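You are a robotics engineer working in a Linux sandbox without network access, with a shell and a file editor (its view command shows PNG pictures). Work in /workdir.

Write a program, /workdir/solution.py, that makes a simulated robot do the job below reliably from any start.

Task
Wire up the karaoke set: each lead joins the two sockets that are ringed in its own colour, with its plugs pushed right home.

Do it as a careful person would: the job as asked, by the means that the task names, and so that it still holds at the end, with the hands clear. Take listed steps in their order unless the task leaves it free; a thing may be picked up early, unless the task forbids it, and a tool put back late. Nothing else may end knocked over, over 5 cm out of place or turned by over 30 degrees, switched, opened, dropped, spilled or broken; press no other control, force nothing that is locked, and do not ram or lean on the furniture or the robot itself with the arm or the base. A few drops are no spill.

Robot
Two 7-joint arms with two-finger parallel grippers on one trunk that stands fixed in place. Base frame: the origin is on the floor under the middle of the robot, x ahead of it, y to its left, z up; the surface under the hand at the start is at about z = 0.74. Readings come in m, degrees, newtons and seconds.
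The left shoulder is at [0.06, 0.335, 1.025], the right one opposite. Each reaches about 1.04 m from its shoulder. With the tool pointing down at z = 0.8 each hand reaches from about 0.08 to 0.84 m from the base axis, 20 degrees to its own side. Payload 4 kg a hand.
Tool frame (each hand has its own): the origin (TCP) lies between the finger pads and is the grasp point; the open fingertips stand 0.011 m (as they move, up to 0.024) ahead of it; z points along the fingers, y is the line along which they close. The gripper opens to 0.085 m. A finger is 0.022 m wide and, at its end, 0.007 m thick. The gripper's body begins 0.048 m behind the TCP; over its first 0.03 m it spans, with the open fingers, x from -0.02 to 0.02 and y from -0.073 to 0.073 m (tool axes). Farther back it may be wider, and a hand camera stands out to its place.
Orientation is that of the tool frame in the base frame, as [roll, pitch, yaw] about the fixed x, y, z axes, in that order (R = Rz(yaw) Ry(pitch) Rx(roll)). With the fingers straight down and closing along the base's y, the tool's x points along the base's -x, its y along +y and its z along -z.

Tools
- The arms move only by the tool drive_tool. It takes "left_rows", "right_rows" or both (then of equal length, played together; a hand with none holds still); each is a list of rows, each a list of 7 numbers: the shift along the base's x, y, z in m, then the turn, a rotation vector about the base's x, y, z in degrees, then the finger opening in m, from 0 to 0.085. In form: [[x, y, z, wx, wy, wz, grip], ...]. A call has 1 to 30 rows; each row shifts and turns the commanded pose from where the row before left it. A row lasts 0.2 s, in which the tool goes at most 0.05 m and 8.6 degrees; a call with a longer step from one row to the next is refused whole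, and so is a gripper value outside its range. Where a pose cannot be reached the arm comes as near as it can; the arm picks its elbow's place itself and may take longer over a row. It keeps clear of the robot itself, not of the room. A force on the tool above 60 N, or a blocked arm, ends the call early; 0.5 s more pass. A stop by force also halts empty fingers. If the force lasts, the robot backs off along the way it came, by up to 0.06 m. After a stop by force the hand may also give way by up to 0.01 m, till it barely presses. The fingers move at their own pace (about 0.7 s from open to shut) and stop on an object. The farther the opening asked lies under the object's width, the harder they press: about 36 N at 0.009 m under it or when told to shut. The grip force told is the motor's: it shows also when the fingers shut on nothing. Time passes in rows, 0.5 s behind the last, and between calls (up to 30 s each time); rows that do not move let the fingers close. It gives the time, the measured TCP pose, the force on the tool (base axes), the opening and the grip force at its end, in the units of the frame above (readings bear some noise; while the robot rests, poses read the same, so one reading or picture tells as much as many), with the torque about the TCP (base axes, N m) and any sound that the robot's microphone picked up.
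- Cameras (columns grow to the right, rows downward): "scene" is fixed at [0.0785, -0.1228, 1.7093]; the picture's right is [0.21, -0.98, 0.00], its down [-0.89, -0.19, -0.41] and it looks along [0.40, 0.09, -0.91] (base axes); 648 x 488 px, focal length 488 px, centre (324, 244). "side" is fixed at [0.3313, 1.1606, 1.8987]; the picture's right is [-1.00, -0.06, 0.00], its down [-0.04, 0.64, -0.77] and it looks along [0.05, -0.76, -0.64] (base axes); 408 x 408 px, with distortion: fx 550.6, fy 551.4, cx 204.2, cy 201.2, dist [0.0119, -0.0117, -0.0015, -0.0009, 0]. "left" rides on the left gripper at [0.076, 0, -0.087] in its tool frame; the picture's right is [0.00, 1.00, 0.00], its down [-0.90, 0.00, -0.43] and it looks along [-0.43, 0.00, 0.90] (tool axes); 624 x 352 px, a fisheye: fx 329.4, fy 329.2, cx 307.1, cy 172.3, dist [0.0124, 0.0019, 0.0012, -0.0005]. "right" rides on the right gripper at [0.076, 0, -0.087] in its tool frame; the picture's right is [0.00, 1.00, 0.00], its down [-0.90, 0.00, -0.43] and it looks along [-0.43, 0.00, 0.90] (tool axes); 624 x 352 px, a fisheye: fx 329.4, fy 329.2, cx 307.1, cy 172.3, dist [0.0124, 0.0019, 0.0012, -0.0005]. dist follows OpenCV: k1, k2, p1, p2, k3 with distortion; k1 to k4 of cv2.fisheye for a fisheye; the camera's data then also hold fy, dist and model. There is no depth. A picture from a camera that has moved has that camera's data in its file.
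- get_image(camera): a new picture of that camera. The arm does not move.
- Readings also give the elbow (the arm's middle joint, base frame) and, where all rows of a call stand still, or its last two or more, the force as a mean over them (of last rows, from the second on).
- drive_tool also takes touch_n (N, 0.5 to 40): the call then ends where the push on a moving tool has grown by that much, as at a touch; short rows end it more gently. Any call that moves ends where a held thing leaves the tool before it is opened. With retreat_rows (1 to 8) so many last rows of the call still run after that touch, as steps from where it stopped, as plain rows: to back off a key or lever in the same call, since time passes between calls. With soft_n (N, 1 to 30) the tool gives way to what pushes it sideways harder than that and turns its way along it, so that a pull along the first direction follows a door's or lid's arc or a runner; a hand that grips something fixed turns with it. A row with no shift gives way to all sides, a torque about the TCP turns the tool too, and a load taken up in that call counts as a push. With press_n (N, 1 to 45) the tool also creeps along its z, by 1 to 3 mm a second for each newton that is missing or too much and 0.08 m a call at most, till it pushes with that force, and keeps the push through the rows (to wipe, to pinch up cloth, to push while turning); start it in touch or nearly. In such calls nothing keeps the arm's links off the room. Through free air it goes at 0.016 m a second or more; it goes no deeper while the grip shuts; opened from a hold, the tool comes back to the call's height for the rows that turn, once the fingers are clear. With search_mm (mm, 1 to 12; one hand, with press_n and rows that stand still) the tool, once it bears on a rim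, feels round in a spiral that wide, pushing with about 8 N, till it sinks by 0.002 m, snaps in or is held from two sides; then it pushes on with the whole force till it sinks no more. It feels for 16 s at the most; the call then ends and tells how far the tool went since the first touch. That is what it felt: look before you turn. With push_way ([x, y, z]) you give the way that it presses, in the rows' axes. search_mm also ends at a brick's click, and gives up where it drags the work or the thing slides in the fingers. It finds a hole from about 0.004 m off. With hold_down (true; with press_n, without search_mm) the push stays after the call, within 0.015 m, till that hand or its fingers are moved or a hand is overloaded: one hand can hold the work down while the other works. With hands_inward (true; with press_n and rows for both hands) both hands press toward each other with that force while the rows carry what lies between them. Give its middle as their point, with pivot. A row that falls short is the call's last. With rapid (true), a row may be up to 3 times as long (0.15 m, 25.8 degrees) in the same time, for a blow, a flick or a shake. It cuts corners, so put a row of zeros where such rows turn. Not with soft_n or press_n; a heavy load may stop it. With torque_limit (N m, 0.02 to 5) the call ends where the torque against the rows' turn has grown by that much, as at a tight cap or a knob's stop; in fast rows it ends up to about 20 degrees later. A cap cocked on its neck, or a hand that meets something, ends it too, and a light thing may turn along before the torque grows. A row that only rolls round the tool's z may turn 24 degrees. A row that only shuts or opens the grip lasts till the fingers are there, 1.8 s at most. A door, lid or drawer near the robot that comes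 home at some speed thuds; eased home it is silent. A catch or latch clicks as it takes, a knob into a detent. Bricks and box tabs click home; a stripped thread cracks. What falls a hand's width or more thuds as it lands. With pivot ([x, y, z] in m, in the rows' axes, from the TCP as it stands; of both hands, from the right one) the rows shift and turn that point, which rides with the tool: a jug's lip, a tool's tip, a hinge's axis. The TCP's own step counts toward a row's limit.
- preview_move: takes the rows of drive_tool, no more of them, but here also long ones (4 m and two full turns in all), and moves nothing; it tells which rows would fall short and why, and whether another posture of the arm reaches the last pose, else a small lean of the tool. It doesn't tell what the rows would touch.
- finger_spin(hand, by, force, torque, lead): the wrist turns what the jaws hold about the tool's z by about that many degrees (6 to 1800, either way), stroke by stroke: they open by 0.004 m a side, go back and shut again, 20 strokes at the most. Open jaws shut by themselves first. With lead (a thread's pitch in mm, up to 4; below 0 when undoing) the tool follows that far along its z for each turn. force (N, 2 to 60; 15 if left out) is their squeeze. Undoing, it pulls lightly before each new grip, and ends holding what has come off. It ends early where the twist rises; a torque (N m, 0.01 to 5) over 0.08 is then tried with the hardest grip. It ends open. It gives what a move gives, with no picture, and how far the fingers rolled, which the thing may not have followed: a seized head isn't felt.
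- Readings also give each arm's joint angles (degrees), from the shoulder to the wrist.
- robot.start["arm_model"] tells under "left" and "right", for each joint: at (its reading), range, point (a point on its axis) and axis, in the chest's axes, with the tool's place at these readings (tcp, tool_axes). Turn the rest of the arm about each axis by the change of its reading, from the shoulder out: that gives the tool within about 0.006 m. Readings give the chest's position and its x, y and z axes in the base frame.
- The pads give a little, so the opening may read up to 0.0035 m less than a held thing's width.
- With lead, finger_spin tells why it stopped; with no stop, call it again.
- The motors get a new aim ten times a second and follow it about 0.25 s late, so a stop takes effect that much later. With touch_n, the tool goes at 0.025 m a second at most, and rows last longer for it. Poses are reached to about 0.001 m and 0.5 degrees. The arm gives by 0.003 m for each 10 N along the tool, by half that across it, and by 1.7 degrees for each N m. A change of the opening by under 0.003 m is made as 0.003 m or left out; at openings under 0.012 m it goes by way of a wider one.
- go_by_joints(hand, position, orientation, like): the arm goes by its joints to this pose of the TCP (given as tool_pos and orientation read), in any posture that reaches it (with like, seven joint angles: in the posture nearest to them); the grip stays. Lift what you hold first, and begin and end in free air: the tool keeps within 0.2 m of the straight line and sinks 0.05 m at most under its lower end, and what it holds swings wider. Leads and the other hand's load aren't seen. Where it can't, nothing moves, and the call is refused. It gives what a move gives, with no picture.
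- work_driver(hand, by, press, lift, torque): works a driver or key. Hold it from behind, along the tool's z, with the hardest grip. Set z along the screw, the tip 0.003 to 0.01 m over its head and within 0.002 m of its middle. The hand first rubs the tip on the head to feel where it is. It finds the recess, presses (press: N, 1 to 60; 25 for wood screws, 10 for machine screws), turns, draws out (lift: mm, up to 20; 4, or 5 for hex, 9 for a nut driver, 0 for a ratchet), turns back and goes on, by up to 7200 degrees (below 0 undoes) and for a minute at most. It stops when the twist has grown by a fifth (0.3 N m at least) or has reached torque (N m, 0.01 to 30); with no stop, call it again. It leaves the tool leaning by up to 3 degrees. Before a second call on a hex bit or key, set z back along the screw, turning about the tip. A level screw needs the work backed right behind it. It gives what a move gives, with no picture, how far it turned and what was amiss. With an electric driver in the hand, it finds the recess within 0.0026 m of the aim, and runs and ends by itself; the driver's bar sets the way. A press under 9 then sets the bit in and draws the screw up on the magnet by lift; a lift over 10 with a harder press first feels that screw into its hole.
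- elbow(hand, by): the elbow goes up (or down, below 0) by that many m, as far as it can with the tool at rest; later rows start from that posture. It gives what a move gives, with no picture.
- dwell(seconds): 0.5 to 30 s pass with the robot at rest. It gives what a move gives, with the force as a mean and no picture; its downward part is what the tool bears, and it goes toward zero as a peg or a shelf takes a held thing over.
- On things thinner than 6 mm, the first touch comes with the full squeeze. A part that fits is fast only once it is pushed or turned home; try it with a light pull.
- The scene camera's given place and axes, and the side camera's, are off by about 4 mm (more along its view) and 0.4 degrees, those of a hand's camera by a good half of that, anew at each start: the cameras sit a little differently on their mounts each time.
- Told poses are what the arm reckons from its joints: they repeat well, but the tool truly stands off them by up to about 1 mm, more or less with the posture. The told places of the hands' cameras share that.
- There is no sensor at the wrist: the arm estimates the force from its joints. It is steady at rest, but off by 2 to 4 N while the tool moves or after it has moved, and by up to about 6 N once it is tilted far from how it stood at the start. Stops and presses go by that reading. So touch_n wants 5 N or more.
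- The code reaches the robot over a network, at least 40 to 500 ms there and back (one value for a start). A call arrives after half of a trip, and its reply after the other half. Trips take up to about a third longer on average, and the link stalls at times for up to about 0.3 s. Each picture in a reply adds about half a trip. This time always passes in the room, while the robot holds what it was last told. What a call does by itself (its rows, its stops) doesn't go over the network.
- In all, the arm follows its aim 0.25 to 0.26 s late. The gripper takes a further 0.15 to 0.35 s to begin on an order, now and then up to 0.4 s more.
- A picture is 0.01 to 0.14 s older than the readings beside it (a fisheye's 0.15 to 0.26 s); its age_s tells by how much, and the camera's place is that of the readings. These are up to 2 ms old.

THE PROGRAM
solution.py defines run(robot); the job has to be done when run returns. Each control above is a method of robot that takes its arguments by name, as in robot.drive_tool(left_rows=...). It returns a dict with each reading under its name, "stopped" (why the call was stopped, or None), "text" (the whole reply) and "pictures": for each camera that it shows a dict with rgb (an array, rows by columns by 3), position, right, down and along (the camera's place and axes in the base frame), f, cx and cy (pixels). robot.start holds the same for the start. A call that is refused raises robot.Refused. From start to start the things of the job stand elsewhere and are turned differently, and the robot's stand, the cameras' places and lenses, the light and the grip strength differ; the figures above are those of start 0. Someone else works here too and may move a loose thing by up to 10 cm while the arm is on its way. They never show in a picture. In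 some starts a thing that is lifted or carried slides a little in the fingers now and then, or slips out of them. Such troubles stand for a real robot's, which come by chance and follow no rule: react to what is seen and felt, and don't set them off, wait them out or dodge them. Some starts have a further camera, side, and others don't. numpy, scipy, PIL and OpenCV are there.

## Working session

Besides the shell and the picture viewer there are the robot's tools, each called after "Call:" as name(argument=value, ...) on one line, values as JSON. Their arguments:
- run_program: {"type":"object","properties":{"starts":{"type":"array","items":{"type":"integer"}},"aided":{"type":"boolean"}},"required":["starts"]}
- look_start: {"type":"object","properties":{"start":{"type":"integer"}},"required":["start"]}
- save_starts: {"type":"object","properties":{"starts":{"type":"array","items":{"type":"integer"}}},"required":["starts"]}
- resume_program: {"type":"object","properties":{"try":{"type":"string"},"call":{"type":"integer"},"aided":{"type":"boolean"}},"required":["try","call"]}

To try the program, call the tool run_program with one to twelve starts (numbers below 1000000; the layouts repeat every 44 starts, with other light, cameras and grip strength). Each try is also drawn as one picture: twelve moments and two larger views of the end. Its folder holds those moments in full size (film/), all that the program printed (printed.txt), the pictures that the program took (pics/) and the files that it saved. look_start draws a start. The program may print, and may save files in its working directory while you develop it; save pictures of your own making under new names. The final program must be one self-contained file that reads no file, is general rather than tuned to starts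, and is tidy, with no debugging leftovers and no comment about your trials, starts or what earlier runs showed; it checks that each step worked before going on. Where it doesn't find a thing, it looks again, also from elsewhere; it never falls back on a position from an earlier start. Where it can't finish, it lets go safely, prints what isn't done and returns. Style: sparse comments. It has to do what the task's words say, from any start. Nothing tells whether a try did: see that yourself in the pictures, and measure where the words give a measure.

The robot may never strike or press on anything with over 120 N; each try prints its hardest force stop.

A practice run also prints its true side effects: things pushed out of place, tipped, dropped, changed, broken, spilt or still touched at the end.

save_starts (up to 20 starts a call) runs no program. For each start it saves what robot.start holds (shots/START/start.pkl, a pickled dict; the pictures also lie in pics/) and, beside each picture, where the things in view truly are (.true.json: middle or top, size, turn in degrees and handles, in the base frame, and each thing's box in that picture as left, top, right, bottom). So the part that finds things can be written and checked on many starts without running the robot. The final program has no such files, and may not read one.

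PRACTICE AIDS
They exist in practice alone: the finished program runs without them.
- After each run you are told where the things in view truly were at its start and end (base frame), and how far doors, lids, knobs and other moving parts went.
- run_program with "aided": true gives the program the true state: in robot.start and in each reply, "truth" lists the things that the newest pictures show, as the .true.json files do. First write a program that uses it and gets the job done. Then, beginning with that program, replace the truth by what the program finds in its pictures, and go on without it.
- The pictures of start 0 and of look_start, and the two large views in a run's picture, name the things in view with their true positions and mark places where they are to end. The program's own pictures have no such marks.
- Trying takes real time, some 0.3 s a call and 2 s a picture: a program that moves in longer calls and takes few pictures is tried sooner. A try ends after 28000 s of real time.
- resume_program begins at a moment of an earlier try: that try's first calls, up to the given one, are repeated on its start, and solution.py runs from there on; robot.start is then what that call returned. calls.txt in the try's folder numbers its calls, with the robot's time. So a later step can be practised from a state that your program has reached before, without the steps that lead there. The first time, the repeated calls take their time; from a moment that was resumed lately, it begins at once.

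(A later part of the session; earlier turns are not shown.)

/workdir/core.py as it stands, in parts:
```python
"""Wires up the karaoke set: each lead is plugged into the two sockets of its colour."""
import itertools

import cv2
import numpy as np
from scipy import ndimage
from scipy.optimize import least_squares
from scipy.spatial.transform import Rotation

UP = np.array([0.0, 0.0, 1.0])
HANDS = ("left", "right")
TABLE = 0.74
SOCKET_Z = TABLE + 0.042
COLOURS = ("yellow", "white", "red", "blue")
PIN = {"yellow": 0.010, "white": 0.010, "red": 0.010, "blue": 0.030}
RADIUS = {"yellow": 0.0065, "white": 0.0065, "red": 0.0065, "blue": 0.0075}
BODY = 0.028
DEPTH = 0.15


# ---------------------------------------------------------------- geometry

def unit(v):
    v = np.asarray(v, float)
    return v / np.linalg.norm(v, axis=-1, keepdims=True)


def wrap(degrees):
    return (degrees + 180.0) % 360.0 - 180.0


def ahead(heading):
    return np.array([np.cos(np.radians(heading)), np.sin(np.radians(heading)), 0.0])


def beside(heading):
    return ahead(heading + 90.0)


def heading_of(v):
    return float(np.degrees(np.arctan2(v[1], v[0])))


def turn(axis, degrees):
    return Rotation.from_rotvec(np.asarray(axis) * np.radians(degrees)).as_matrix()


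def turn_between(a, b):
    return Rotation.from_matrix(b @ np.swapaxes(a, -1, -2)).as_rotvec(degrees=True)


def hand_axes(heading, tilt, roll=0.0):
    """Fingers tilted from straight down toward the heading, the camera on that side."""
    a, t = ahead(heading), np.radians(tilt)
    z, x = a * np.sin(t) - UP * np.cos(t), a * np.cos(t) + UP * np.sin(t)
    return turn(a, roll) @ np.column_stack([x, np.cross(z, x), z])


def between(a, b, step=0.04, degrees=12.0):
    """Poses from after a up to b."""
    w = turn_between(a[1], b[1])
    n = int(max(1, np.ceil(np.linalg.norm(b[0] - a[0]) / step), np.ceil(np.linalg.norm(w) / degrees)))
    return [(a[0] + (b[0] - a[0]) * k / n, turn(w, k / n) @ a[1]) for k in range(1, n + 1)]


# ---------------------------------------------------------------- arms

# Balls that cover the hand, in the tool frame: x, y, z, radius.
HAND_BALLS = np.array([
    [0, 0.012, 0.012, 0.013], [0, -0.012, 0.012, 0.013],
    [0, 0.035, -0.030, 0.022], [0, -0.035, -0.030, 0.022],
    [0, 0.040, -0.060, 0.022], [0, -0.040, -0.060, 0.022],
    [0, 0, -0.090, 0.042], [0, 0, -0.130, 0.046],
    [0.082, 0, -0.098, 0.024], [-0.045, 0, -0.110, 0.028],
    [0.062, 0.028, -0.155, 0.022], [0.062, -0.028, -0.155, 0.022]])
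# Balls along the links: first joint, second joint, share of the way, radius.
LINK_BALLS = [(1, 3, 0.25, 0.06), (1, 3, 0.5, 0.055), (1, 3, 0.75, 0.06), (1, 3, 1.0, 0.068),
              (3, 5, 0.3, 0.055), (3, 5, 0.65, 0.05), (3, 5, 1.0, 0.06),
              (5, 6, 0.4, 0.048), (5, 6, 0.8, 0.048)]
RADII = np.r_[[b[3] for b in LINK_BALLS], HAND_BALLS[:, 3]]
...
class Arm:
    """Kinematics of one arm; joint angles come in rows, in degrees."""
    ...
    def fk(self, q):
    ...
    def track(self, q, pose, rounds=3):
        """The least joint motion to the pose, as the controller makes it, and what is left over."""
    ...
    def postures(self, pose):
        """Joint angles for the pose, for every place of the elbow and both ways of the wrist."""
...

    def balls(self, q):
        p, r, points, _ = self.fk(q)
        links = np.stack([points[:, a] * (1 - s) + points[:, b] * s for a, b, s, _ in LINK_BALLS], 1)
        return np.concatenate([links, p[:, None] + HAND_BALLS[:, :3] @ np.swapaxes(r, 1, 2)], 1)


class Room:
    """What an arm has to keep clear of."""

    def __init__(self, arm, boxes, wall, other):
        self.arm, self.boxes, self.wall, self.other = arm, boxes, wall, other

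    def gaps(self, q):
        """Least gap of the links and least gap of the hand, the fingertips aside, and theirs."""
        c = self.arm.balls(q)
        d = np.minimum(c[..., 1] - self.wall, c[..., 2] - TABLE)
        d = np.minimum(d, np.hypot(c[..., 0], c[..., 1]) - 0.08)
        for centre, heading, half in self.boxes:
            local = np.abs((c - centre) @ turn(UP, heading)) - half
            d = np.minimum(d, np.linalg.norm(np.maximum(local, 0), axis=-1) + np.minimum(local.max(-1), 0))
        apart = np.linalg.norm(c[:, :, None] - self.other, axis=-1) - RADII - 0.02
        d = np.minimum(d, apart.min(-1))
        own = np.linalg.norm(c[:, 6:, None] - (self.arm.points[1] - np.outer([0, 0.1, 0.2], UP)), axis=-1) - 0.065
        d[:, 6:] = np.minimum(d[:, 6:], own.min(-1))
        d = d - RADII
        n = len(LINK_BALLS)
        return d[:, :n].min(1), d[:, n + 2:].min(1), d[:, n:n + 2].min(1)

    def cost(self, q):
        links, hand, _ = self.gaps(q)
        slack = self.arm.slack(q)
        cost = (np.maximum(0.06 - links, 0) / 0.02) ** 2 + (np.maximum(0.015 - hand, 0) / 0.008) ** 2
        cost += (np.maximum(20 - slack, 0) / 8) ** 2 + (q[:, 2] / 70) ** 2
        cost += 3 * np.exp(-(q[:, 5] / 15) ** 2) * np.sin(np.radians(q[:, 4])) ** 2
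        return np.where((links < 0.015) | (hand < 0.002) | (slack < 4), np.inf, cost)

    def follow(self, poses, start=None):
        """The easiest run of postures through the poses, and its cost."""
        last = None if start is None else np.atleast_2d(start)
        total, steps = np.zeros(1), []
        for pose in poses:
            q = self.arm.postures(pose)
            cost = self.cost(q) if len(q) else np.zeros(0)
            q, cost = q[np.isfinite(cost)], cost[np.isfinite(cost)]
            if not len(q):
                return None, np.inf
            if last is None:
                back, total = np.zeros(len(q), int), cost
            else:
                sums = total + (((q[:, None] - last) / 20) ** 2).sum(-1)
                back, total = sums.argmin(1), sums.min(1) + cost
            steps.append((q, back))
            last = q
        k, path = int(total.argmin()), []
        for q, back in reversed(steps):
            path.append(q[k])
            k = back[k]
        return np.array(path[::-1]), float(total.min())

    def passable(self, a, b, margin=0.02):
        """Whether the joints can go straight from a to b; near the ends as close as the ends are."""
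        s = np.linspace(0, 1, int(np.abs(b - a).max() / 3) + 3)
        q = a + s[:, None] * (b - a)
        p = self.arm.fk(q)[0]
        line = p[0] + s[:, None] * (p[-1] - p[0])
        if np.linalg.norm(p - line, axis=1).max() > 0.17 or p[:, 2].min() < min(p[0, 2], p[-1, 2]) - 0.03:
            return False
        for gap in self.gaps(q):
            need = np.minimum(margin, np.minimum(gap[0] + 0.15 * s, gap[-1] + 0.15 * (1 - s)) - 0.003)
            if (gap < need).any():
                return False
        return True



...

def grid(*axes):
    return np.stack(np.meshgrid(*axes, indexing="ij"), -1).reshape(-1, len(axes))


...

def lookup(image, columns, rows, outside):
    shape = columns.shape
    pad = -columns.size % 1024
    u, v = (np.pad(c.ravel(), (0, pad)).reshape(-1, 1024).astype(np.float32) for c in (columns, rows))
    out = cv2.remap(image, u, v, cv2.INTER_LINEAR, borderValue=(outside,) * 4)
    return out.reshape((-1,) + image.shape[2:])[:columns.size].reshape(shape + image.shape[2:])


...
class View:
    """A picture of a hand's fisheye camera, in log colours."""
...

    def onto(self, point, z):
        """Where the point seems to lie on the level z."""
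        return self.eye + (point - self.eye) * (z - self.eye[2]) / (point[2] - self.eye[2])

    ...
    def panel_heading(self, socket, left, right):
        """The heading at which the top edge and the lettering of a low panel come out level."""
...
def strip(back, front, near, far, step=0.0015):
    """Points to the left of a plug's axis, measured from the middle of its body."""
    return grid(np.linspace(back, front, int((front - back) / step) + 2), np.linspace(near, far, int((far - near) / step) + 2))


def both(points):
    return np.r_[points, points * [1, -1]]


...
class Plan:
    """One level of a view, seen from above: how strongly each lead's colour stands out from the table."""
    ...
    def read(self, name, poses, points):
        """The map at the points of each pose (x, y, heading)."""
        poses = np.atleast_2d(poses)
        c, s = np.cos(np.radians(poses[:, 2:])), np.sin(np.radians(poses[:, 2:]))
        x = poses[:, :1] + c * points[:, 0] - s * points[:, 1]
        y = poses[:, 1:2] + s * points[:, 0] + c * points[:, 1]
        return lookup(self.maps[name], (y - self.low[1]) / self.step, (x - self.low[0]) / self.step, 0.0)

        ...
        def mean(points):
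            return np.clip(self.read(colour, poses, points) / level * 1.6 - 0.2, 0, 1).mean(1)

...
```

View /workdir/v/a.png

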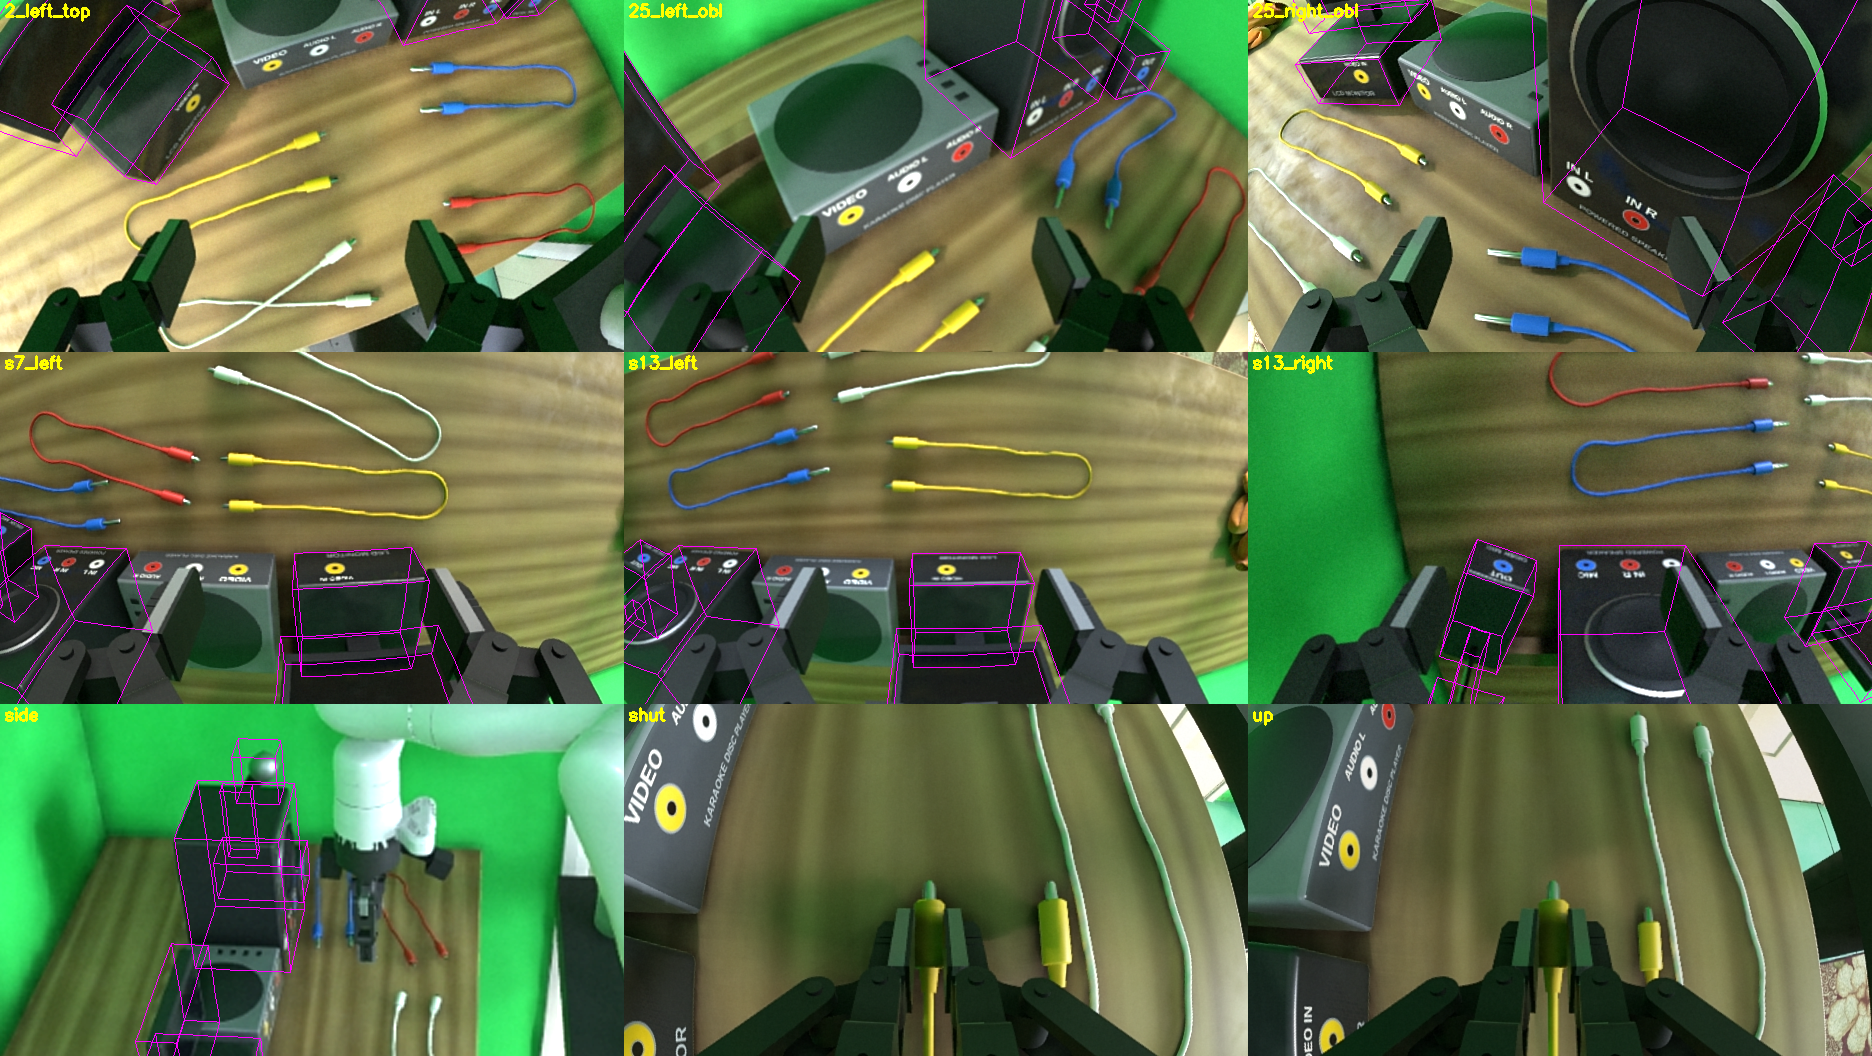

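```bash
cd /workdir; python - <<'E'
s=open('src/a_geom.py').read()
s=s.replace("import itertools\n\nimport cv2","import cv2").replace("from scipy.optimize import least_squares\n","from scipy.sparse.csgraph import dijkstra\n")
a=s.index('def between(')
s=s[:a]+'''def between(a, b, step=0.04, degrees=12.0):
    """Poses (place, axes, opening) from after a up to b."""
    w = turn_between(a[1], b[1])
    n = int(max(1, np.ceil(np.linalg.norm(b[0] - a[0]) / step), np.ceil(np.linalg.norm(w) / degrees)))
    return [(a[0] + (b[0] - a[0]) * k / n, turn(w, k / n) @ a[1], b[2]) for k in range(1, n + 1)]


def shifted(pose, by, opening=None):
    return pose[0] + by, pose[1], pose[2] if opening is None else opening


def grid(*axes):
    return np.stack(np.meshgrid(*axes, indexing="ij"), -1).reshape(-1, len(axes))


def span(half, step):
    return np.arange(-round(half / step), round(half / step) + 1) * step
'''
s=s.replace("DEPTH = 0.15\n","DEPTH = 0.15\nWIDE, AJAR, SHUT = 0.085, 0.03, 0.0\nCAMERA = np.array([0.076, 0.0, -0.087])\n")
open('src/a_geom.py','w').write(s)

s=open('src/c_see.py').read()
a=s.index('def grid(');b=s.index('def lookup(')
s=s[:a]+s[b:]
s=s.replace('''    def onto(self''','''    def finger_offset(self):
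        """How far the camera sits to the right of the plane midway between the nearly shut fingers."""
        edges = np.abs(cv2.Sobel(self.image.mean(-1), cv2.CV_32F, 1, 0))
        middles = self.lens["cx"] + span(18, 0.25)
        c, v, u = np.meshgrid(middles, self.lens["cy"] + np.arange(15, 90), np.arange(5, 45), indexing="ij")
        left, right = (np.sqrt(lookup(edges, c + side * u, v, 0.0)) for side in (-1, 1))
        score = (left * right).sum((1, 2)) / np.sqrt((left ** 2).sum((1, 2)) * (right ** 2).sum((1, 2)))
        return float(self.lens["cx"] - middles[score.argmax()]) * 0.118 / self.lens["f"]

    def onto(self''')
open('src/c_see.py','w').write(s)

s=open('src/b_arm.py').read()
s=s.replace('''# Balls that cover the hand, in the tool frame: x, y, z, radius.
HAND_BALLS = np.array([
    [0, 0.012, 0.012, 0.013], [0, -0.012, 0.012, 0.013],
    [0, 0.035, -0.030, 0.022], [0, -0.035, -0.030, 0.022],
    [0, 0.040, -0.060, 0.022], [0, -0.040, -0.060, 0.022],
''','''# Balls that cover the shut hand, in the tool frame: x, y, z, radius; and their shift as it opens.
HAND_BALLS = np.array([
    [0, 0.004, 0.012, 0.013], [0, -0.004, 0.012, 0.013],
    [0, 0.030, -0.030, 0.022], [0, -0.030, -0.030, 0.022],
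    [0, 0.040, -0.060, 0.022], [0, -0.040, -0.060, 0.022],
''')
s=s.replace('''# Balls along the links''','''SPREAD = np.r_[[[0, side * y, z] for y, z in ((0.5, -0.12), (0.28, -0.08), (0.12, 0)) for side in (1, -1)], np.zeros((6, 3))]
# Balls along the links''')
s=s.replace("def balls(self, q):","def balls(self, q, opening):").replace("p[:, None] + HAND_BALLS[:, :3] @ np.swapaxes(r, 1, 2)","p[:, None] + (HAND_BALLS[:, :3] + opening * SPREAD) @ np.swapaxes(r, 1, 2)")
a=s.index('class Room:')
s=s[:a]+'''class Room:
    """What an arm has to keep clear of: boxes, the table, the wall on the right, the robot itself."""

    def __init__(self, arm, boxes, wall, other):
        self.arm, self.wall, self.other = arm, wall, other
        self.boxes = [(centre, turn(UP, heading), half) for centre, heading, half in boxes]

    def gaps(self, q, opening):
        """The least gaps of the links, of the hand and of the fingertips."""
        c = self.arm.balls(q, opening)
        d = np.minimum(c[..., 1] - self.wall, c[..., 2] - TABLE)
        d = np.minimum(d, np.hypot(c[..., 0], c[..., 1]) - 0.08)
        for centre, axes, half in self.boxes:
            local = np.abs((c - centre) @ axes) - half
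            d = np.minimum(d, np.linalg.norm(np.maximum(local, 0), axis=-1) + np.minimum(local.max(-1), 0))
        apart = np.linalg.norm(c[:, :, None] - self.other, axis=-1) - RADII - 0.02
        d = np.minimum(d, apart.min(-1))
        own = np.linalg.norm(c[:, 6:, None] - (self.arm.points[1] - np.outer([0, 0.1, 0.2], UP)), axis=-1) - 0.065
        d[:, 6:] = np.minimum(d[:, 6:], own.min(-1))
        d = d - RADII
        n = len(LINK_BALLS)
        return d[:, :n].min(1), d[:, n + 2:].min(1), d[:, n:n + 2].min(1)

    def cost(self, q, opening):
        links, hand, tips = self.gaps(q, opening)
        slack = self.arm.slack(q)
        cost = (np.maximum(0.06 - links, 0) / 0.02) ** 2 + (np.maximum(0.015 - hand, 0) / 0.008) ** 2
        cost += (np.maximum(20 - slack, 0) / 8) ** 2 + (q[:, 2] / 70) ** 2
        cost += 3 * np.exp(-(q[:, 5] / 15) ** 2) * np.sin(np.radians(q[:, 4])) ** 2
        return np.where((links < 0.015) | (hand < 0.002) | (tips < -0.001) | (slack < 4), np.inf, cost)

    def starts(self, poses, onward=None):
        """Postures at the first pose from which straight moves reach the others, and what each costs."""
        first = self.arm.postures(poses[0])
        q, worst = first, self.cost(first, poses[0][2]) if len(first) else np.zeros(0)
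        for pose in (p for a, b in zip(poses, poses[1:]) for p in between(a, b)):
            if not np.isfinite(worst).any():
                break
            first, q, worst = (v[np.isfinite(worst)] for v in (first, q, worst))
            q, miss = self.arm.track(q, pose)
            worst = np.where(miss < 0.002, np.maximum(worst, (onward or self).cost(q, pose[2])), np.inf)
        return first[np.isfinite(worst)], worst[np.isfinite(worst)]

    def passable(self, a, b, opening, margins, leash):
        """Whether the joints can go straight from a to b; near the ends as close as the ends are."""
        s = np.linspace(0, 1, int(np.abs(b - a).max() / 3) + 3)
        q = a + s[:, None] * (b - a)
        p = self.arm.fk(q)[0]
        line = p[0] + s[:, None] * (p[-1] - p[0])
        if np.linalg.norm(p - line, axis=1).max() > 0.15 or p[:, 2].min() < min(p[0, 2], p[-1, 2]) - 0.03:
            return False
        if leash is not None:
            reach = np.linalg.norm(p - leash, axis=1)
            if reach.max() > max(0.36, reach[0] + 0.01, reach[-1] + 0.01):
                return False
        return all((gap >= np.minimum(margin, np.minimum(gap[0] + 0.08 * s, gap[-1] + 0.08 * (1 - s)) - 0.003)).all()
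                   for gap, margin in zip(self.gaps(q, opening), margins))

    def route(self, start, goals, costs, opening, margins, leash, random):
        """Postures that lead from the start to one of the goals, and which goal that is."""
        for count in (0, 50, 150):
            share = random.uniform(0, 1, (8 * count + 1, 1))
            via = start + share * (goals[random.integers(len(goals), size=len(share))] - start)
            via += random.normal(size=via.shape) * random.uniform(4, 12 + count / 6, share.shape)
            roomy = np.all([gap > margin + 0.01 for gap, margin in zip(self.gaps(via, opening), margins)], 0)
            via = via[roomy & (self.arm.slack(via) > 6) & (np.abs(via[:, 5]) > 8)][:count]
            nodes = np.r_[[start], goals, via]
            p = self.arm.fk(nodes)[0]
            weights = 1 + np.linalg.norm(nodes[:, None] - nodes, axis=-1) / 100 + np.linalg.norm(p[:, None] - p, axis=-1) / 0.15
            weights[1:len(goals) + 1] = 0
            good = set()
            for _ in range(40 + 3 * count):
                far, back = dijkstra(weights, indices=0, return_predecessors=True)
                totals = far[1:len(goals) + 1] + costs
                if not totals.min() < (np.inf if count else costs.min() + 9):
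                    break
                path = [int(totals.argmin()) + 1]
                while path[0]:
                    path.insert(0, int(back[path[0]]))
                for i, j in zip(path, path[1:]):
                    if (i, j) not in good and not self.passable(nodes[i], nodes[j], opening, margins, leash):
                        weights[i, j] = 0
                        break
                    good.add((i, j))
                else:
                    return nodes[path[1:]], path[-1] - 1
        return None, None
'''
open('src/b_arm.py','w').write(s)
E
cat > src/d_set.py <<'E'


# ---------------------------------------------------------------- the set

class Setback(Exception):
    """A step did not work; the job goes on from a fresh look."""


class Socket:
    def __init__(self, device, colour, offset):
        self.device, self.colour, self.offset = device, colour, offset
        self.filled = False

    @property
    def place(self):
        return self.device.place + self.offset * beside(self.device.heading)

    def __str__(self):
        return f"the {self.colour} socket of the {self.device.name}"


class Device:
    """A unit of the row. Its place is the middle of its panel, at socket height."""

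    def __init__(self, name, half_width, offsets, blocks, push_tilt, push_opening):
        self.name, self.half_width, self.offsets, self.blocks = name, half_width, offsets, blocks
        self.push_tilt, self.push_opening = push_tilt, push_opening
        self.place, self.heading, self.sockets, self.backed, self.pushes = None, 0.0, [], False, 0

    def boxes(self):
        foot, a = np.r_[self.place[:2], TABLE], ahead(self.heading)
        boxes = [(foot + a * (near + far) / 2 + UP * (low + high) / 2, self.heading, np.array([(far - near) / 2, half, (high - low) / 2]))
                 for near, far, half, low, high in self.blocks]
        return boxes + [(s.place - 0.022 * a, self.heading, np.array([0.022, 0.007, 0.007])) for s in self.sockets if s.filled]

    def hides(self, point):
        return (point - self.place) @ ahead(self.heading) > 0 and abs((point - self.place) @ beside(self.heading)) < self.half_width + 0.03

    def locate(self, view, rings):
        """Takes its pose from rings (socket, place) that the view shows."""
        socket, place = rings[0]
        if len(rings) > 1:
            way = (rings[-1][1] - place) / (rings[-1][0].offset - socket.offset)
            self.heading = heading_of(way) - 90.0
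        elif len(self.sockets) == 1:
            self.heading = view.panel_heading(place, self.half_width - socket.offset, -self.half_width - socket.offset)
        self.place = np.mean([place - socket.offset * beside(self.heading) for socket, place in rings], 0)

    def push_path(self, rail):
        """Hand poses that turn it square with one fingertip, following its panel, and slide it to the rail."""
        side = 1.0 if self.heading > 0 else -1.0
        lever, tilt = self.push_opening / 2 + 0.004, np.radians(self.push_tilt)
        lead = tip_reach(self.push_opening) * np.sin(tilt) + 0.011 * np.cos(tilt)
        height = TABLE + 0.018 + tip_reach(self.push_opening) * np.cos(tilt) + 0.011 * np.sin(tilt)
        spread = (DEPTH ** 2 + 4 * self.half_width ** 2) / 13.5

        def pose(centre, h, press):
            tip = centre - (DEPTH / 2 - press) * ahead(h) + side * lever * beside(h)
            place = tip - lead * ahead(h / 2) - side * lever * beside(h / 2)
            return np.r_[place[:2], height], hand_axes(h / 2, self.push_tilt), self.push_opening

        def corner(h):
            return DEPTH / 2 * ahead(h) - side * self.half_width * beside(h)

        centre = self.place + DEPTH / 2 * ahead(self.heading)
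        poses = [shifted(pose(centre, self.heading, -0.04), 0.04 * UP), pose(centre, self.heading, -0.015), pose(centre, self.heading, 0.003)]
        headings = np.linspace(self.heading, 0, int(abs(self.heading) / 3) + 2)
        for before, h in zip(headings, headings[1:]):
            free = centre + ahead(h) * spread / lever * np.radians(abs(before - h))
            centre = free if (free + corner(h))[0] < rail else centre + corner(before) - corner(h)
            poses.append(pose(centre, h, 0.005))
        return poses + [shifted(poses[-1], ahead(0) * (rail - DEPTH / 2 - centre[0]))]


def karaoke_set():
    """The units from left to right. Blocks: from and to what depth, half width, from and to what height."""
    return [Device("screen", 0.075, [-0.03], [(0, DEPTH, 0.075, 0, 0.074), (0.07, 0.13, 0.0925, 0.08, 0.225)], 40, WIDE),
            Device("player", 0.095, [0.055, 0.0, -0.055], [(0, DEPTH, 0.095, 0, 0.074)], 40, 0.045),
            Device("speaker", 0.0825, [0.054, 0.0, -0.054], [(0, DEPTH, 0.0825, 0, 0.25), (-0.006, 0, 0.065, 0.08, 0.23)], 55, 0.045),
            Device("microphone", 0.04, [0.0], [(0, DEPTH, 0.04, 0, 0.074), (0.07, 0.13, 0.012, 0.07, 0.2),
                                               (0.02, 0.1, 0.03, 0.18, 0.275)], 35, 0.042)]


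def tip_reach(opening):
    """How far the fingertips stand ahead of the TCP."""
    return 0.024 - 0.013 * (opening / WIDE) ** 2.5


def pinch_pose(point, heading, tilt):
    """The hand whose fingers' lowest corners all but touch the table beside the point."""
    t = np.radians(tilt)
    place = point - ahead(heading) * (0.024 * np.sin(t) - 0.011 * np.cos(t))
    return np.r_[place[:2], TABLE + 0.0007 + 0.024 * np.cos(t) + 0.011 * abs(np.sin(t))], hand_axes(heading, tilt), AJAR


def grasp_pose(plug, tilt):
    """The fingers on the plug's body, their front corners just behind its front."""
    return pinch_pose(plug.front - ahead(plug.heading) * (0.003 + 0.022 * np.cos(np.radians(tilt))), plug.heading, tilt)


def view_pose(target, heading, elevation, distance):
    axes = hand_axes(heading, 115.5 - elevation)
    return target - axes @ (distance * unit([-0.43, 0, 0.9]) + CAMERA), axes, WIDE


class Hold:
    """How a plug lies in the hand."""

    def __init__(self, plug, pose):
        self.colour = plug.colour
        self.offset = (plug.front - pose[0]) @ pose[1] * [1, 0, 1]
        self.tilt = float(np.degrees(np.arctan2(pose[1][2, 0], -pose[1][2, 2])))

    def pose(self, front, heading, roll=0.0):
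        axes = hand_axes(heading, self.tilt, roll)
        return front - axes @ self.offset, axes, SHUT

    def way_in(self, socket, roll):
        """Arrival, the pin before the socket, and home."""
        home, a = self.pose(socket.place, socket.device.heading, roll), ahead(socket.device.heading)
        before = shifted(home, -a * (PIN[self.colour] + 0.02))
        return [shifted(before, 0.04 * UP - 0.025 * a), before, home]
E
cat > src/e_bot.py <<'E'


# ---------------------------------------------------------------- moving

class Body:
    """The robot's readings and its moves among the things it knows of."""

    def __init__(self, robot):
        self.robot, self.read = robot, dict(robot.start)
        chest = np.array(self.read["chest position"]), np.array(self.read["chest axes"])
        self.arms = {hand: Arm(self.read["arm_model"][hand], *chest) for hand in HANDS}
        self.opening = dict.fromkeys(HANDS, WIDE)
        self.skew = dict.fromkeys(HANDS, 0.0)
        self.random = np.random.default_rng(0)
        self.devices = []
        self.wall = (self.arms["right"].balls(self.joints("right"), WIDE)[0, :, 1] - RADII).min() - 0.02

    def call(self, tool, **arguments):
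        try:
            reply = getattr(self.robot, tool)(**arguments)
        except self.robot.Refused as refusal:
            raise Setback(f"{tool} was refused: {refusal}")
        self.read.update(reply)
        return reply

    def pose(self, hand):
        axes = Rotation.from_euler("xyz", self.read[hand + "_orientation"], degrees=True).as_matrix()
        return np.array(self.read[hand + "_tool_pos"]), axes, self.opening[hand]

    def joints(self, hand):
        return np.array(self.read[hand + "_joint angles"])

    def force(self, hand):
        return np.array(self.read[hand + "_ft_force"])

    def width(self, hand):
        return self.read[hand + "_grip_width"]

    def holds(self, hand):
        return self.opening[hand] == SHUT and self.width(hand) > 0.002

    def look(self, hand):
        view = View(self.call("get_image", camera=hand)["pictures"][hand], self.opening[hand] == WIDE)
        view.eye += self.skew[hand] * view.axes[0]
        return view

    def room(self, hand, without=None):
        other = HANDS[1 - HANDS.index(hand)]
        boxes = [box for device in self.devices if device is not without for box in device.boxes()]
        if not self.devices:
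            boxes = [(np.array([0.85, 0, TABLE]), 0.0, np.array([0.3, 1.0, 0.25]))]
        return Room(self.arms[hand], boxes, self.wall, self.arms[other].balls(self.joints(other), self.opening[other])[0])

    def drive(self, hand, steps, **options):
        """Runs steps (shift, turn, opening) and returns the last reply."""
        rows = [[*map(float, shift), *map(float, spin), float(opening)] for shift, spin, opening in steps]
        for k in range(0, len(rows), 30):
            self.opening[hand] = rows[k:k + 30][-1][6]
            reply = self.call("drive_tool", **{hand + "_rows": rows[k:k + 30]}, **options)
            if reply["stopped"]:
                break
        return reply

    def line(self, hand, *poses, step=0.03, **options):
        """Goes straight from pose to pose; returns why it stopped early, if it did."""
        path = [self.pose(hand)]
        for pose in poses:
            path += between(path[-1], pose, step, 6.0)
        return self.drive(hand, [(b[0] - a[0], turn_between(a[1], b[1]), b[2]) for a, b in zip(path, path[1:])], **options)["stopped"]

    def grip(self, hand, opening):
        self.drive(hand, [(np.zeros(3), np.zeros(3), opening)] * 3)

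    def travel(self, hand, ways, without=None, leash=None):
        """Goes to the start of the easiest of the ways (poses, cost), and returns its number."""
        room, onward = self.room(hand), self.room(hand, without)
        found = [(cost + extra, k, q) for k, (poses, extra) in enumerate(ways) for q, cost in zip(*room.starts(poses, onward))]
        if not found:
            raise Setback(f"the {hand} arm cannot get there")
        found.sort(key=lambda f: f[0] + np.linalg.norm(f[2] - self.joints(hand)) / 100)
        costs, numbers, goals = (np.array(column) for column in zip(*found[:24]))
        carrying = self.holds(hand)
        margins = (0.025, 0.025, 0.06 if carrying else 0.03)
        path, k = room.route(self.joints(hand), goals, costs, self.opening[hand], margins, leash, self.random)
        if path is None:
            raise Setback(f"the {hand} arm finds no free way")
        poses = [tuple(v[0] for v in self.arms[hand].fk(q)[:2]) for q in path[:-1]] + [ways[numbers[k]][0][0]]
        for q, pose in zip(path, poses):
            if np.abs(q - self.joints(hand)).max() > 0.5:
                angles = Rotation.from_matrix(pose[1]).as_euler("xyz", degrees=True)
                reply = self.call("go_by_joints", hand=hand, position=pose[0].tolist(), orientation=angles.tolist(), like=q.tolist())
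                if reply["stopped"] or carrying and not self.holds(hand):
                    raise Setback(f"the {hand} arm stopped on its way: {reply['stopped']}")
        if abs(poses[-1][2] - self.opening[hand]) > 0.002:
            self.grip(hand, poses[-1][2])
        return int(numbers[k])
E
cat > src/f_job.py <<'E'


# ---------------------------------------------------------------- the job

class Job(Body):
    def __init__(self, robot):
        super().__init__(robot)
        self.face, self.middle, self.edge = 0.6, 0.0, 0.15
        self.plans = []

    @property
    def sockets(self):
        return [socket for device in self.devices for socket in device.sockets]

    def perch(self, hand, nudge=(0.0, 0.0, 0.0)):
        """Takes the hand up to where it is out of the way and its camera looks over the table."""
        y = self.middle + 0.17 if hand == "left" else max(self.middle - 0.25, self.wall + 0.15)
        ways = [([view_pose(np.array([self.face - 0.23, y, TABLE]) + nudge, heading, elevation, height)],
                 abs(heading) / 10 + abs(elevation - 90) / 6 + (0.48 - height) / 0.03)
                for heading in (0, -25 if hand == "left" else 25) for elevation in (90, 102) for height in (0.48, 0.42)]
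        if min(np.linalg.norm(way[0][0] - self.pose(hand)[0]) for way, _ in ways) > 0.004 or self.opening[hand] != WIDE:
            self.travel(hand, ways)

    # ------------------------------------------------------------ finding

    def find_row(self):
        """Finds the eight sockets and sorts them into the units of the row."""
        views, rings = [], []
        looks = [(hand, None) for hand in HANDS] + [(hand, spot) for spot in ((0.0, 0.0), (0.08, 0.07), (-0.04, -0.07)) for hand in HANDS]
        for hand, spot in looks:
            if spot is None:
                view = View(self.robot.start["pictures"][hand])
            else:
                y = self.middle + 0.09 if hand == "left" else self.middle - 0.24
                target = np.array([self.face - 0.05 + spot[0], y + spot[1], SOCKET_Z])
                try:
                    self.travel(hand, [([view_pose(target, heading, elevation, 0.4)], abs(heading) / 8 + abs(elevation - 70) / 6)
                                       for heading in (-20, 0, 20) for elevation in (62, 70, 78)])
                except Setback as setback:
                    print(setback)
                    continue
                view = self.look(hand)
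            views.append(view)
            rings += [(score * (1.2 - np.linalg.norm((place - view.eye) * [0, 1, 0])), colour, place, view)
                      for score, colour, place in view.rings((0.4, -0.65), (0.85, 0.45))]
            self.take_bearings(view, rings)
            if len(views) > 1 and self.sort_rings(rings):
                return
        raise Setback("the sockets were not all found")

    def take_bearings(self, view, rings):
        """Notes where the row stands and where the table ends."""
        places = np.array([place for score, _, place, _ in rings if score > 0.6])
        if len(places) > 2:
            self.face = float(np.percentile(places[:, 0], 70))
            wall = Plan(view, (self.face - 0.28, -0.8), (self.face - 0.07, view.eye[1] + 0.1), TABLE, 0.002).edge(1, 0.3)
            if wall is not None and view.eye[1] < 0:
                self.wall = wall
            edge = Plan(view, (0.1, view.eye[1] - 0.15), (self.face - 0.07, view.eye[1] + 0.15), TABLE, 0.002).edge(0, 0.65)
            self.edge = edge or self.edge

    def sort_rings(self, rings):
        best = []
        for ring in sorted(rings, key=lambda r: -r[0]):
            if all(np.linalg.norm(ring[2] - r[2]) > 0.035 for r in best) and sum(r[1] == ring[1] for r in best) < 2:
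                best.append(ring)
        if len(best) < 8:
            return False
        best.sort(key=lambda r: -r[2][1])
        devices = karaoke_set()
        for device in devices:
            own = [best.pop(0) for _ in device.offsets]
            device.sockets = [Socket(device, ring[1], offset) for ring, offset in zip(own, device.offsets)]
            device.locate(own[0][3], [(socket, ring[2]) for socket, ring in zip(device.sockets, own)])
            if any(np.linalg.norm(socket.place - ring[2]) > 0.01 for socket, ring in zip(device.sockets, own)):
                return False
        self.devices = devices
        self.face, self.middle = max(d.place[0] for d in devices[1:3]), devices[1].place[1]
        return True

    def sight(self, view, device, doubt):
        """Locates a unit anew if the view shows its free sockets."""
        rings = []
        for socket in device.sockets:
            found = [] if socket.filled else view.rings(socket.place - doubt, socket.place + doubt)
            found = [place for score, colour, place in found if colour == socket.colour and score > 0.6
                     and all(np.linalg.norm(place - s.place) > 0.015 for s in self.sockets if s.device is not device)]
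            rings += [(socket, place) for place in found[:1]]
        if rings:
            device.locate(view, rings)
        return len(rings)

    def survey(self, nudge):
        """The loose plugs, as both hands see them from above."""
        plugs, self.plans = [], []
        for hand in HANDS:
            self.perch(hand, nudge)
        for hand in HANDS:
            view = self.look(hand)
            plan = Plan(view, (self.edge - 0.03, max(self.wall, view.eye[1] - 0.42)), (self.face + 0.02, view.eye[1] + 0.42), TABLE + 0.007)
            self.plans.append(plan)
            for plug in self.loose(plan):
                plug.plan, plug.rank = plan, plug.score - 0.3 * abs(plug.middle[1] - view.eye[1])
                plugs.append(plug)
        plugs.sort(key=lambda p: -p.rank)
        plugs = [p for k, p in enumerate(plugs) if p.score > 0.5 and all(np.linalg.norm(p.middle - q.middle) > 0.014 for q in plugs[:k])]
        return [p for colour in COLOURS for p in [q for q in plugs if q.colour == colour][:len(self.free(colour))]]

    def loose(self, plan):
        seated = [(s.colour, plan.view.onto(s.place - BODY / 2 * ahead(s.device.heading), plan.z)) for s in self.sockets if s.filled]
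        return [p for p in plan.plugs() if p.middle[0] > self.edge - 0.005 and not any(d.hides(p.middle) for d in self.devices)
                and all(colour != p.colour or np.linalg.norm(p.middle - place) > 0.018 for colour, place in seated)]

    def free(self, colour):
        return [s for s in self.sockets if s.colour == colour and not s.filled]

    # ------------------------------------------------------------ backing the units

    def back_up(self, device):
        """Slides a unit square against the rail behind the row, which then takes the push of the plugs."""
        hand = "left" if device.place[1] > self.middle - 0.05 else "right"
        pushed = False
        for _ in range(5):
            self.travel(hand, [([view_pose(device.place, heading, elevation, distance)], abs(heading) / 10 + abs(elevation - 58) / 8 + distance / 0.05)
                               for heading in (-20, 0, 20) for elevation in (58, 68, 78) for distance in (0.22, 0.28)])
            view = self.look(hand)
            if not self.sight(view, device, 0.07):
                raise Setback(f"the {device.name} is not where it was")
            if abs(device.heading) < 1.5 and (pushed or self.face - device.place[0] < 0.002):
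                break
            poses = device.push_path(self.face + DEPTH)
            self.travel(hand, [(poses, 0)], without=device)
            self.line(hand, poses[1])
            self.line(hand, *poses[2:-1], step=0.006, touch_n=32)
            self.line(hand, shifted(self.pose(hand), (poses[-1][0][0] - self.pose(hand)[0][0] + 0.03) * ahead(0)), step=0.005, touch_n=22)
            place, axes, opening = self.pose(hand)
            device.place[:2], device.heading = place[:2] + 0.02 * ahead(0)[:2], 0.0
            self.line(hand, (place - 0.03 * ahead(0), axes, opening), (place - 0.04 * ahead(0) + 0.05 * UP, axes, opening))
            pushed = True
        device.backed = True
        if abs(device.heading) < 2.0:
            device.heading = 0.0

    # ------------------------------------------------------------ picking

    @staticmethod
    def clutter(plan, plug):
        """How much of other cables lies on the plug or where the fingers come down."""
        zone = both(strip(-0.018, 0.012, 0.0, 0.022))
        beyond = np.abs(zone[:, 1]) > RADIUS[plug.colour] + 0.004
        return float(sum((plan.read(colour, plug.pose, zone[beyond] if colour == plug.colour else zone) > 0.4).sum() for colour in COLOURS)) / len(zone)

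    @staticmethod
    def way_down(pose):
        """The look from above, the grasp and the lift."""
        return [shifted(pose, 0.06 * UP - 0.03 * pose[1][:, 2], WIDE), pose, shifted(pose, 0.08 * UP, SHUT)]

    def choose(self, plug):
        """The easiest hand, tilt and socket for the plug, if there is one."""
        sockets = sorted(self.free(plug.colour), key=lambda s: s.place @ ahead(plug.heading))
        best = (np.inf, None)
        for hand in HANDS:
            room = self.room(hand)
            for tilt in (45, 35, 22, 52):
                pose = grasp_pose(plug, tilt)
                grasp = room.starts(self.way_down(pose))[1].min(initial=np.inf) + abs(tilt - 45) / 15
                for k, socket in enumerate(sockets):
                    for roll in (0, -20, 20):
                        cost = grasp + 4 * k + abs(roll) / 10
                        if cost < best[0]:
                            cost += room.starts(Hold(plug, pose).way_in(socket, roll))[1].min(initial=np.inf)
                            best = min(best, (cost, (hand, tilt, socket)), key=lambda b: b[0])
        return best[1]

    def look_at(self, hand, plug, tilt):
        """Goes over the plug and finds it again from close by."""
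        for _ in range(3):
            self.travel(hand, [(self.way_down(grasp_pose(plug, tilt)), 0)])
            plan = Plan(self.look(hand), plug.middle - 0.13, plug.middle + 0.13, TABLE + RADIUS[plug.colour], 0.0007)
            near = [p for p in self.loose(plan) if p.colour == plug.colour and p.score > 0.45]
            if not near:
                raise Setback(f"the {plug.colour} plug is not where it was")
            found = min(near, key=lambda p: np.linalg.norm(p.middle - plug.middle))
            same = np.linalg.norm(found.middle - plug.middle) < 0.02 and abs(wrap(found.heading - plug.heading)) < 15
            plug, plug.plan = found, plan
            if same:
                return plug
        raise Setback(f"the {plug.colour} plug does not lie still")

    def pinch(self, hand, pose):
        """Comes down on the table and shuts the fingers."""
        self.line(hand, shifted(pose, 0.04 * UP), shifted(pose, 0.014 * UP))
        self.line(hand, pose, step=0.005, touch_n=9)
        if self.pose(hand)[0][2] > pose[0][2] + 0.0025:
            raise Setback("the fingers came down on something")
        self.grip(hand, SHUT)

    def pick(self, hand, plug, tilt):
        plug = self.look_at(hand, plug, tilt)
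        self.pinch(hand, grasp_pose(plug, tilt))
        if abs(self.width(hand) - 2 * RADIUS[plug.colour]) > 0.002:
            raise Setback(f"the fingers did not get the {plug.colour} plug alone")
        hold = Hold(plug, self.pose(hand))
        self.skew[hand] = self.look(hand).finger_offset()
        self.line(hand, shifted(self.pose(hand), 0.08 * UP), step=0.02)
        if not self.holds(hand):
            raise Setback(f"the {plug.colour} plug slipped out")
        return hold

    # ------------------------------------------------------------ plugging

    def push(self, hand, home, way, most):
        """Pushes along the line to the home pose, undoing the arm's sag, till the plug snaps in; then eases off."""
        zero, aim = self.force(hand) @ way, self.pose(hand)
        snapped, push = False, 0.0
        for _ in range(40):
            place, axes, opening = self.pose(hand)
            left = (home[0] - place) @ way
            if snapped or push > most or left < -0.004:
                break
            shift = home[0] - place - left * way + way * (0.003 if push > 2 or left < 0.016 else 0.005)
            spin = turn_between(axes, home[1])
            aim = aim[0] + shift, turn(spin, 1.0) @ aim[1], opening
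            reply = self.drive(hand, [(shift, spin, opening), (0 * shift, 0 * spin, opening)])
            snapped = "heard:" in reply["text"] and any(word in reply["text"].split("heard:")[1].split("\n")[0] for word in ("snap", "click"))
            push = zero - self.force(hand) @ way
        place, axes, opening = self.pose(hand)
        shift, spin = 0.85 * (place - aim[0]), 0.85 * turn_between(aim[1], axes)
        self.drive(hand, [(shift / 2, spin / 2, opening)] * 2)
        return snapped

    def push_from_behind(self, hand, socket, hold, roll):
        """Takes the half-seated plug by its relief, so that the fingertips bear on the back of its body."""
        way = ahead(socket.device.heading)
        axes = hand_axes(socket.device.heading, hold.tilt, roll)
        home = socket.place - BODY * way - axes @ [0.011, 0, 0.024], axes, SHUT
        start = shifted(home, -0.009 * way - 0.003 * UP, 0.024)
        self.grip(hand, 0.024)
        self.line(hand, start, step=0.01)
        self.grip(hand, SHUT)
        return self.push(hand, home, way, 48)

    def plug_in(self, hand, hold, socket):
        rolls = (0, -12, 12, -24, 24)
        mates = [s.place for s in self.sockets if s.colour == socket.colour and s.filled]
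        roll = rolls[self.travel(hand, [(hold.way_in(socket, r), abs(r) / 10) for r in rolls], leash=mates[0] if mates else None)]
        self.line(hand, hold.way_in(socket, roll)[1], step=0.015)
        found = [place for _, colour, place in self.look(hand).rings(socket.place - 0.02, socket.place + 0.02) if colour == socket.colour]
        if not found:
            raise Setback(f"{socket} is not where it was")
        socket.device.place += found[0] - socket.place
        way = ahead(socket.device.heading)
        _, before, home = hold.way_in(socket, roll)
        self.line(hand, shifted(before, 0.012 * way), step=0.006)
        socket.filled = self.push(hand, home, way, 36) or self.push_from_behind(hand, socket, hold, roll)
        self.grip(hand, AJAR)
        self.line(hand, shifted(self.pose(hand), 0.03 * UP - 0.005 * way), shifted(self.pose(hand), 0.06 * UP - 0.03 * way), step=0.015)
        self.grip(hand, WIDE)
        self.look(hand)
        if not socket.filled:
            raise Setback(f"the plug did not go home in {socket}")

    # ------------------------------------------------------------ all of it

    def let_go(self):
        for hand in HANDS:
            place, axes, _ = self.pose(hand)
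            if self.opening[hand] == SHUT:
                self.grip(hand, AJAR)
            if place[2] < TABLE + 0.1:
                self.line(hand, shifted(self.pose(hand), 0.06 * UP - 0.02 * axes[:, 2]))

    def next_step(self, setbacks):
        if not self.devices:
            self.find_row()
        for device in self.devices:
            if not device.backed and (abs(device.heading) > 1.0 or self.face - device.place[0] > 0.003):
                for hand in HANDS:
                    self.perch(hand)
                self.back_up(device)
        plugs = self.survey(self.random.uniform(-0.04, 0.04, 3) * [1, 1, 0] * min(setbacks, 1))
        plugs.sort(key=lambda p: (self.clutter(p.plan, p) > 0.01, len(self.free(p.colour)), -p.middle[0]))
        for plug in plugs:
            choice = self.choose(plug)
            if choice:
                hand, tilt, socket = choice
                return self.plug_in(hand, self.pick(hand, plug, tilt), socket)
        raise Setback("no plug can be taken")

    def work(self):
        setbacks = 0
        while setbacks < 4 and not (self.devices and all(s.filled for s in self.sockets)):
            try:
                self.next_step(setbacks)
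                setbacks = 0
            except Setback as setback:
                print(setback)
                setbacks += 1
                self.let_go()
        for hand in HANDS:
            self.perch(hand)
        for socket in self.sockets:
            if not socket.filled:
                print(f"Not done: {socket} is still empty.")


def run(robot):
    Job(robot).work()
E
cat > dbg.py <<'E'


# ======== debug wrapper ========
import pickle as _pk, time as _tm, traceback as _tb, builtins as _bi
np.set_printoptions(precision=4, suppress=True, linewidth=200)
_LOG = []; _ST = []; _F = open('log.txt', 'w'); _TRUTH = {}
def _w(*a): _bi.print(*a, file=_F, flush=True)
_short = []
def print(*a):
    _w('!!', *a); _short.append(' '.join(map(str, a))[:90])
_call = Body.call
def _c(self, tool, **k):
    r = _call(self, tool, **k); self.n = getattr(self, 'n', 0) + 1
    h = k.get('hand') or k.get('camera') or ('left' if 'left_rows' in k else 'right')
    tag = '>'.join(_ST)
    if tool == 'get_image':
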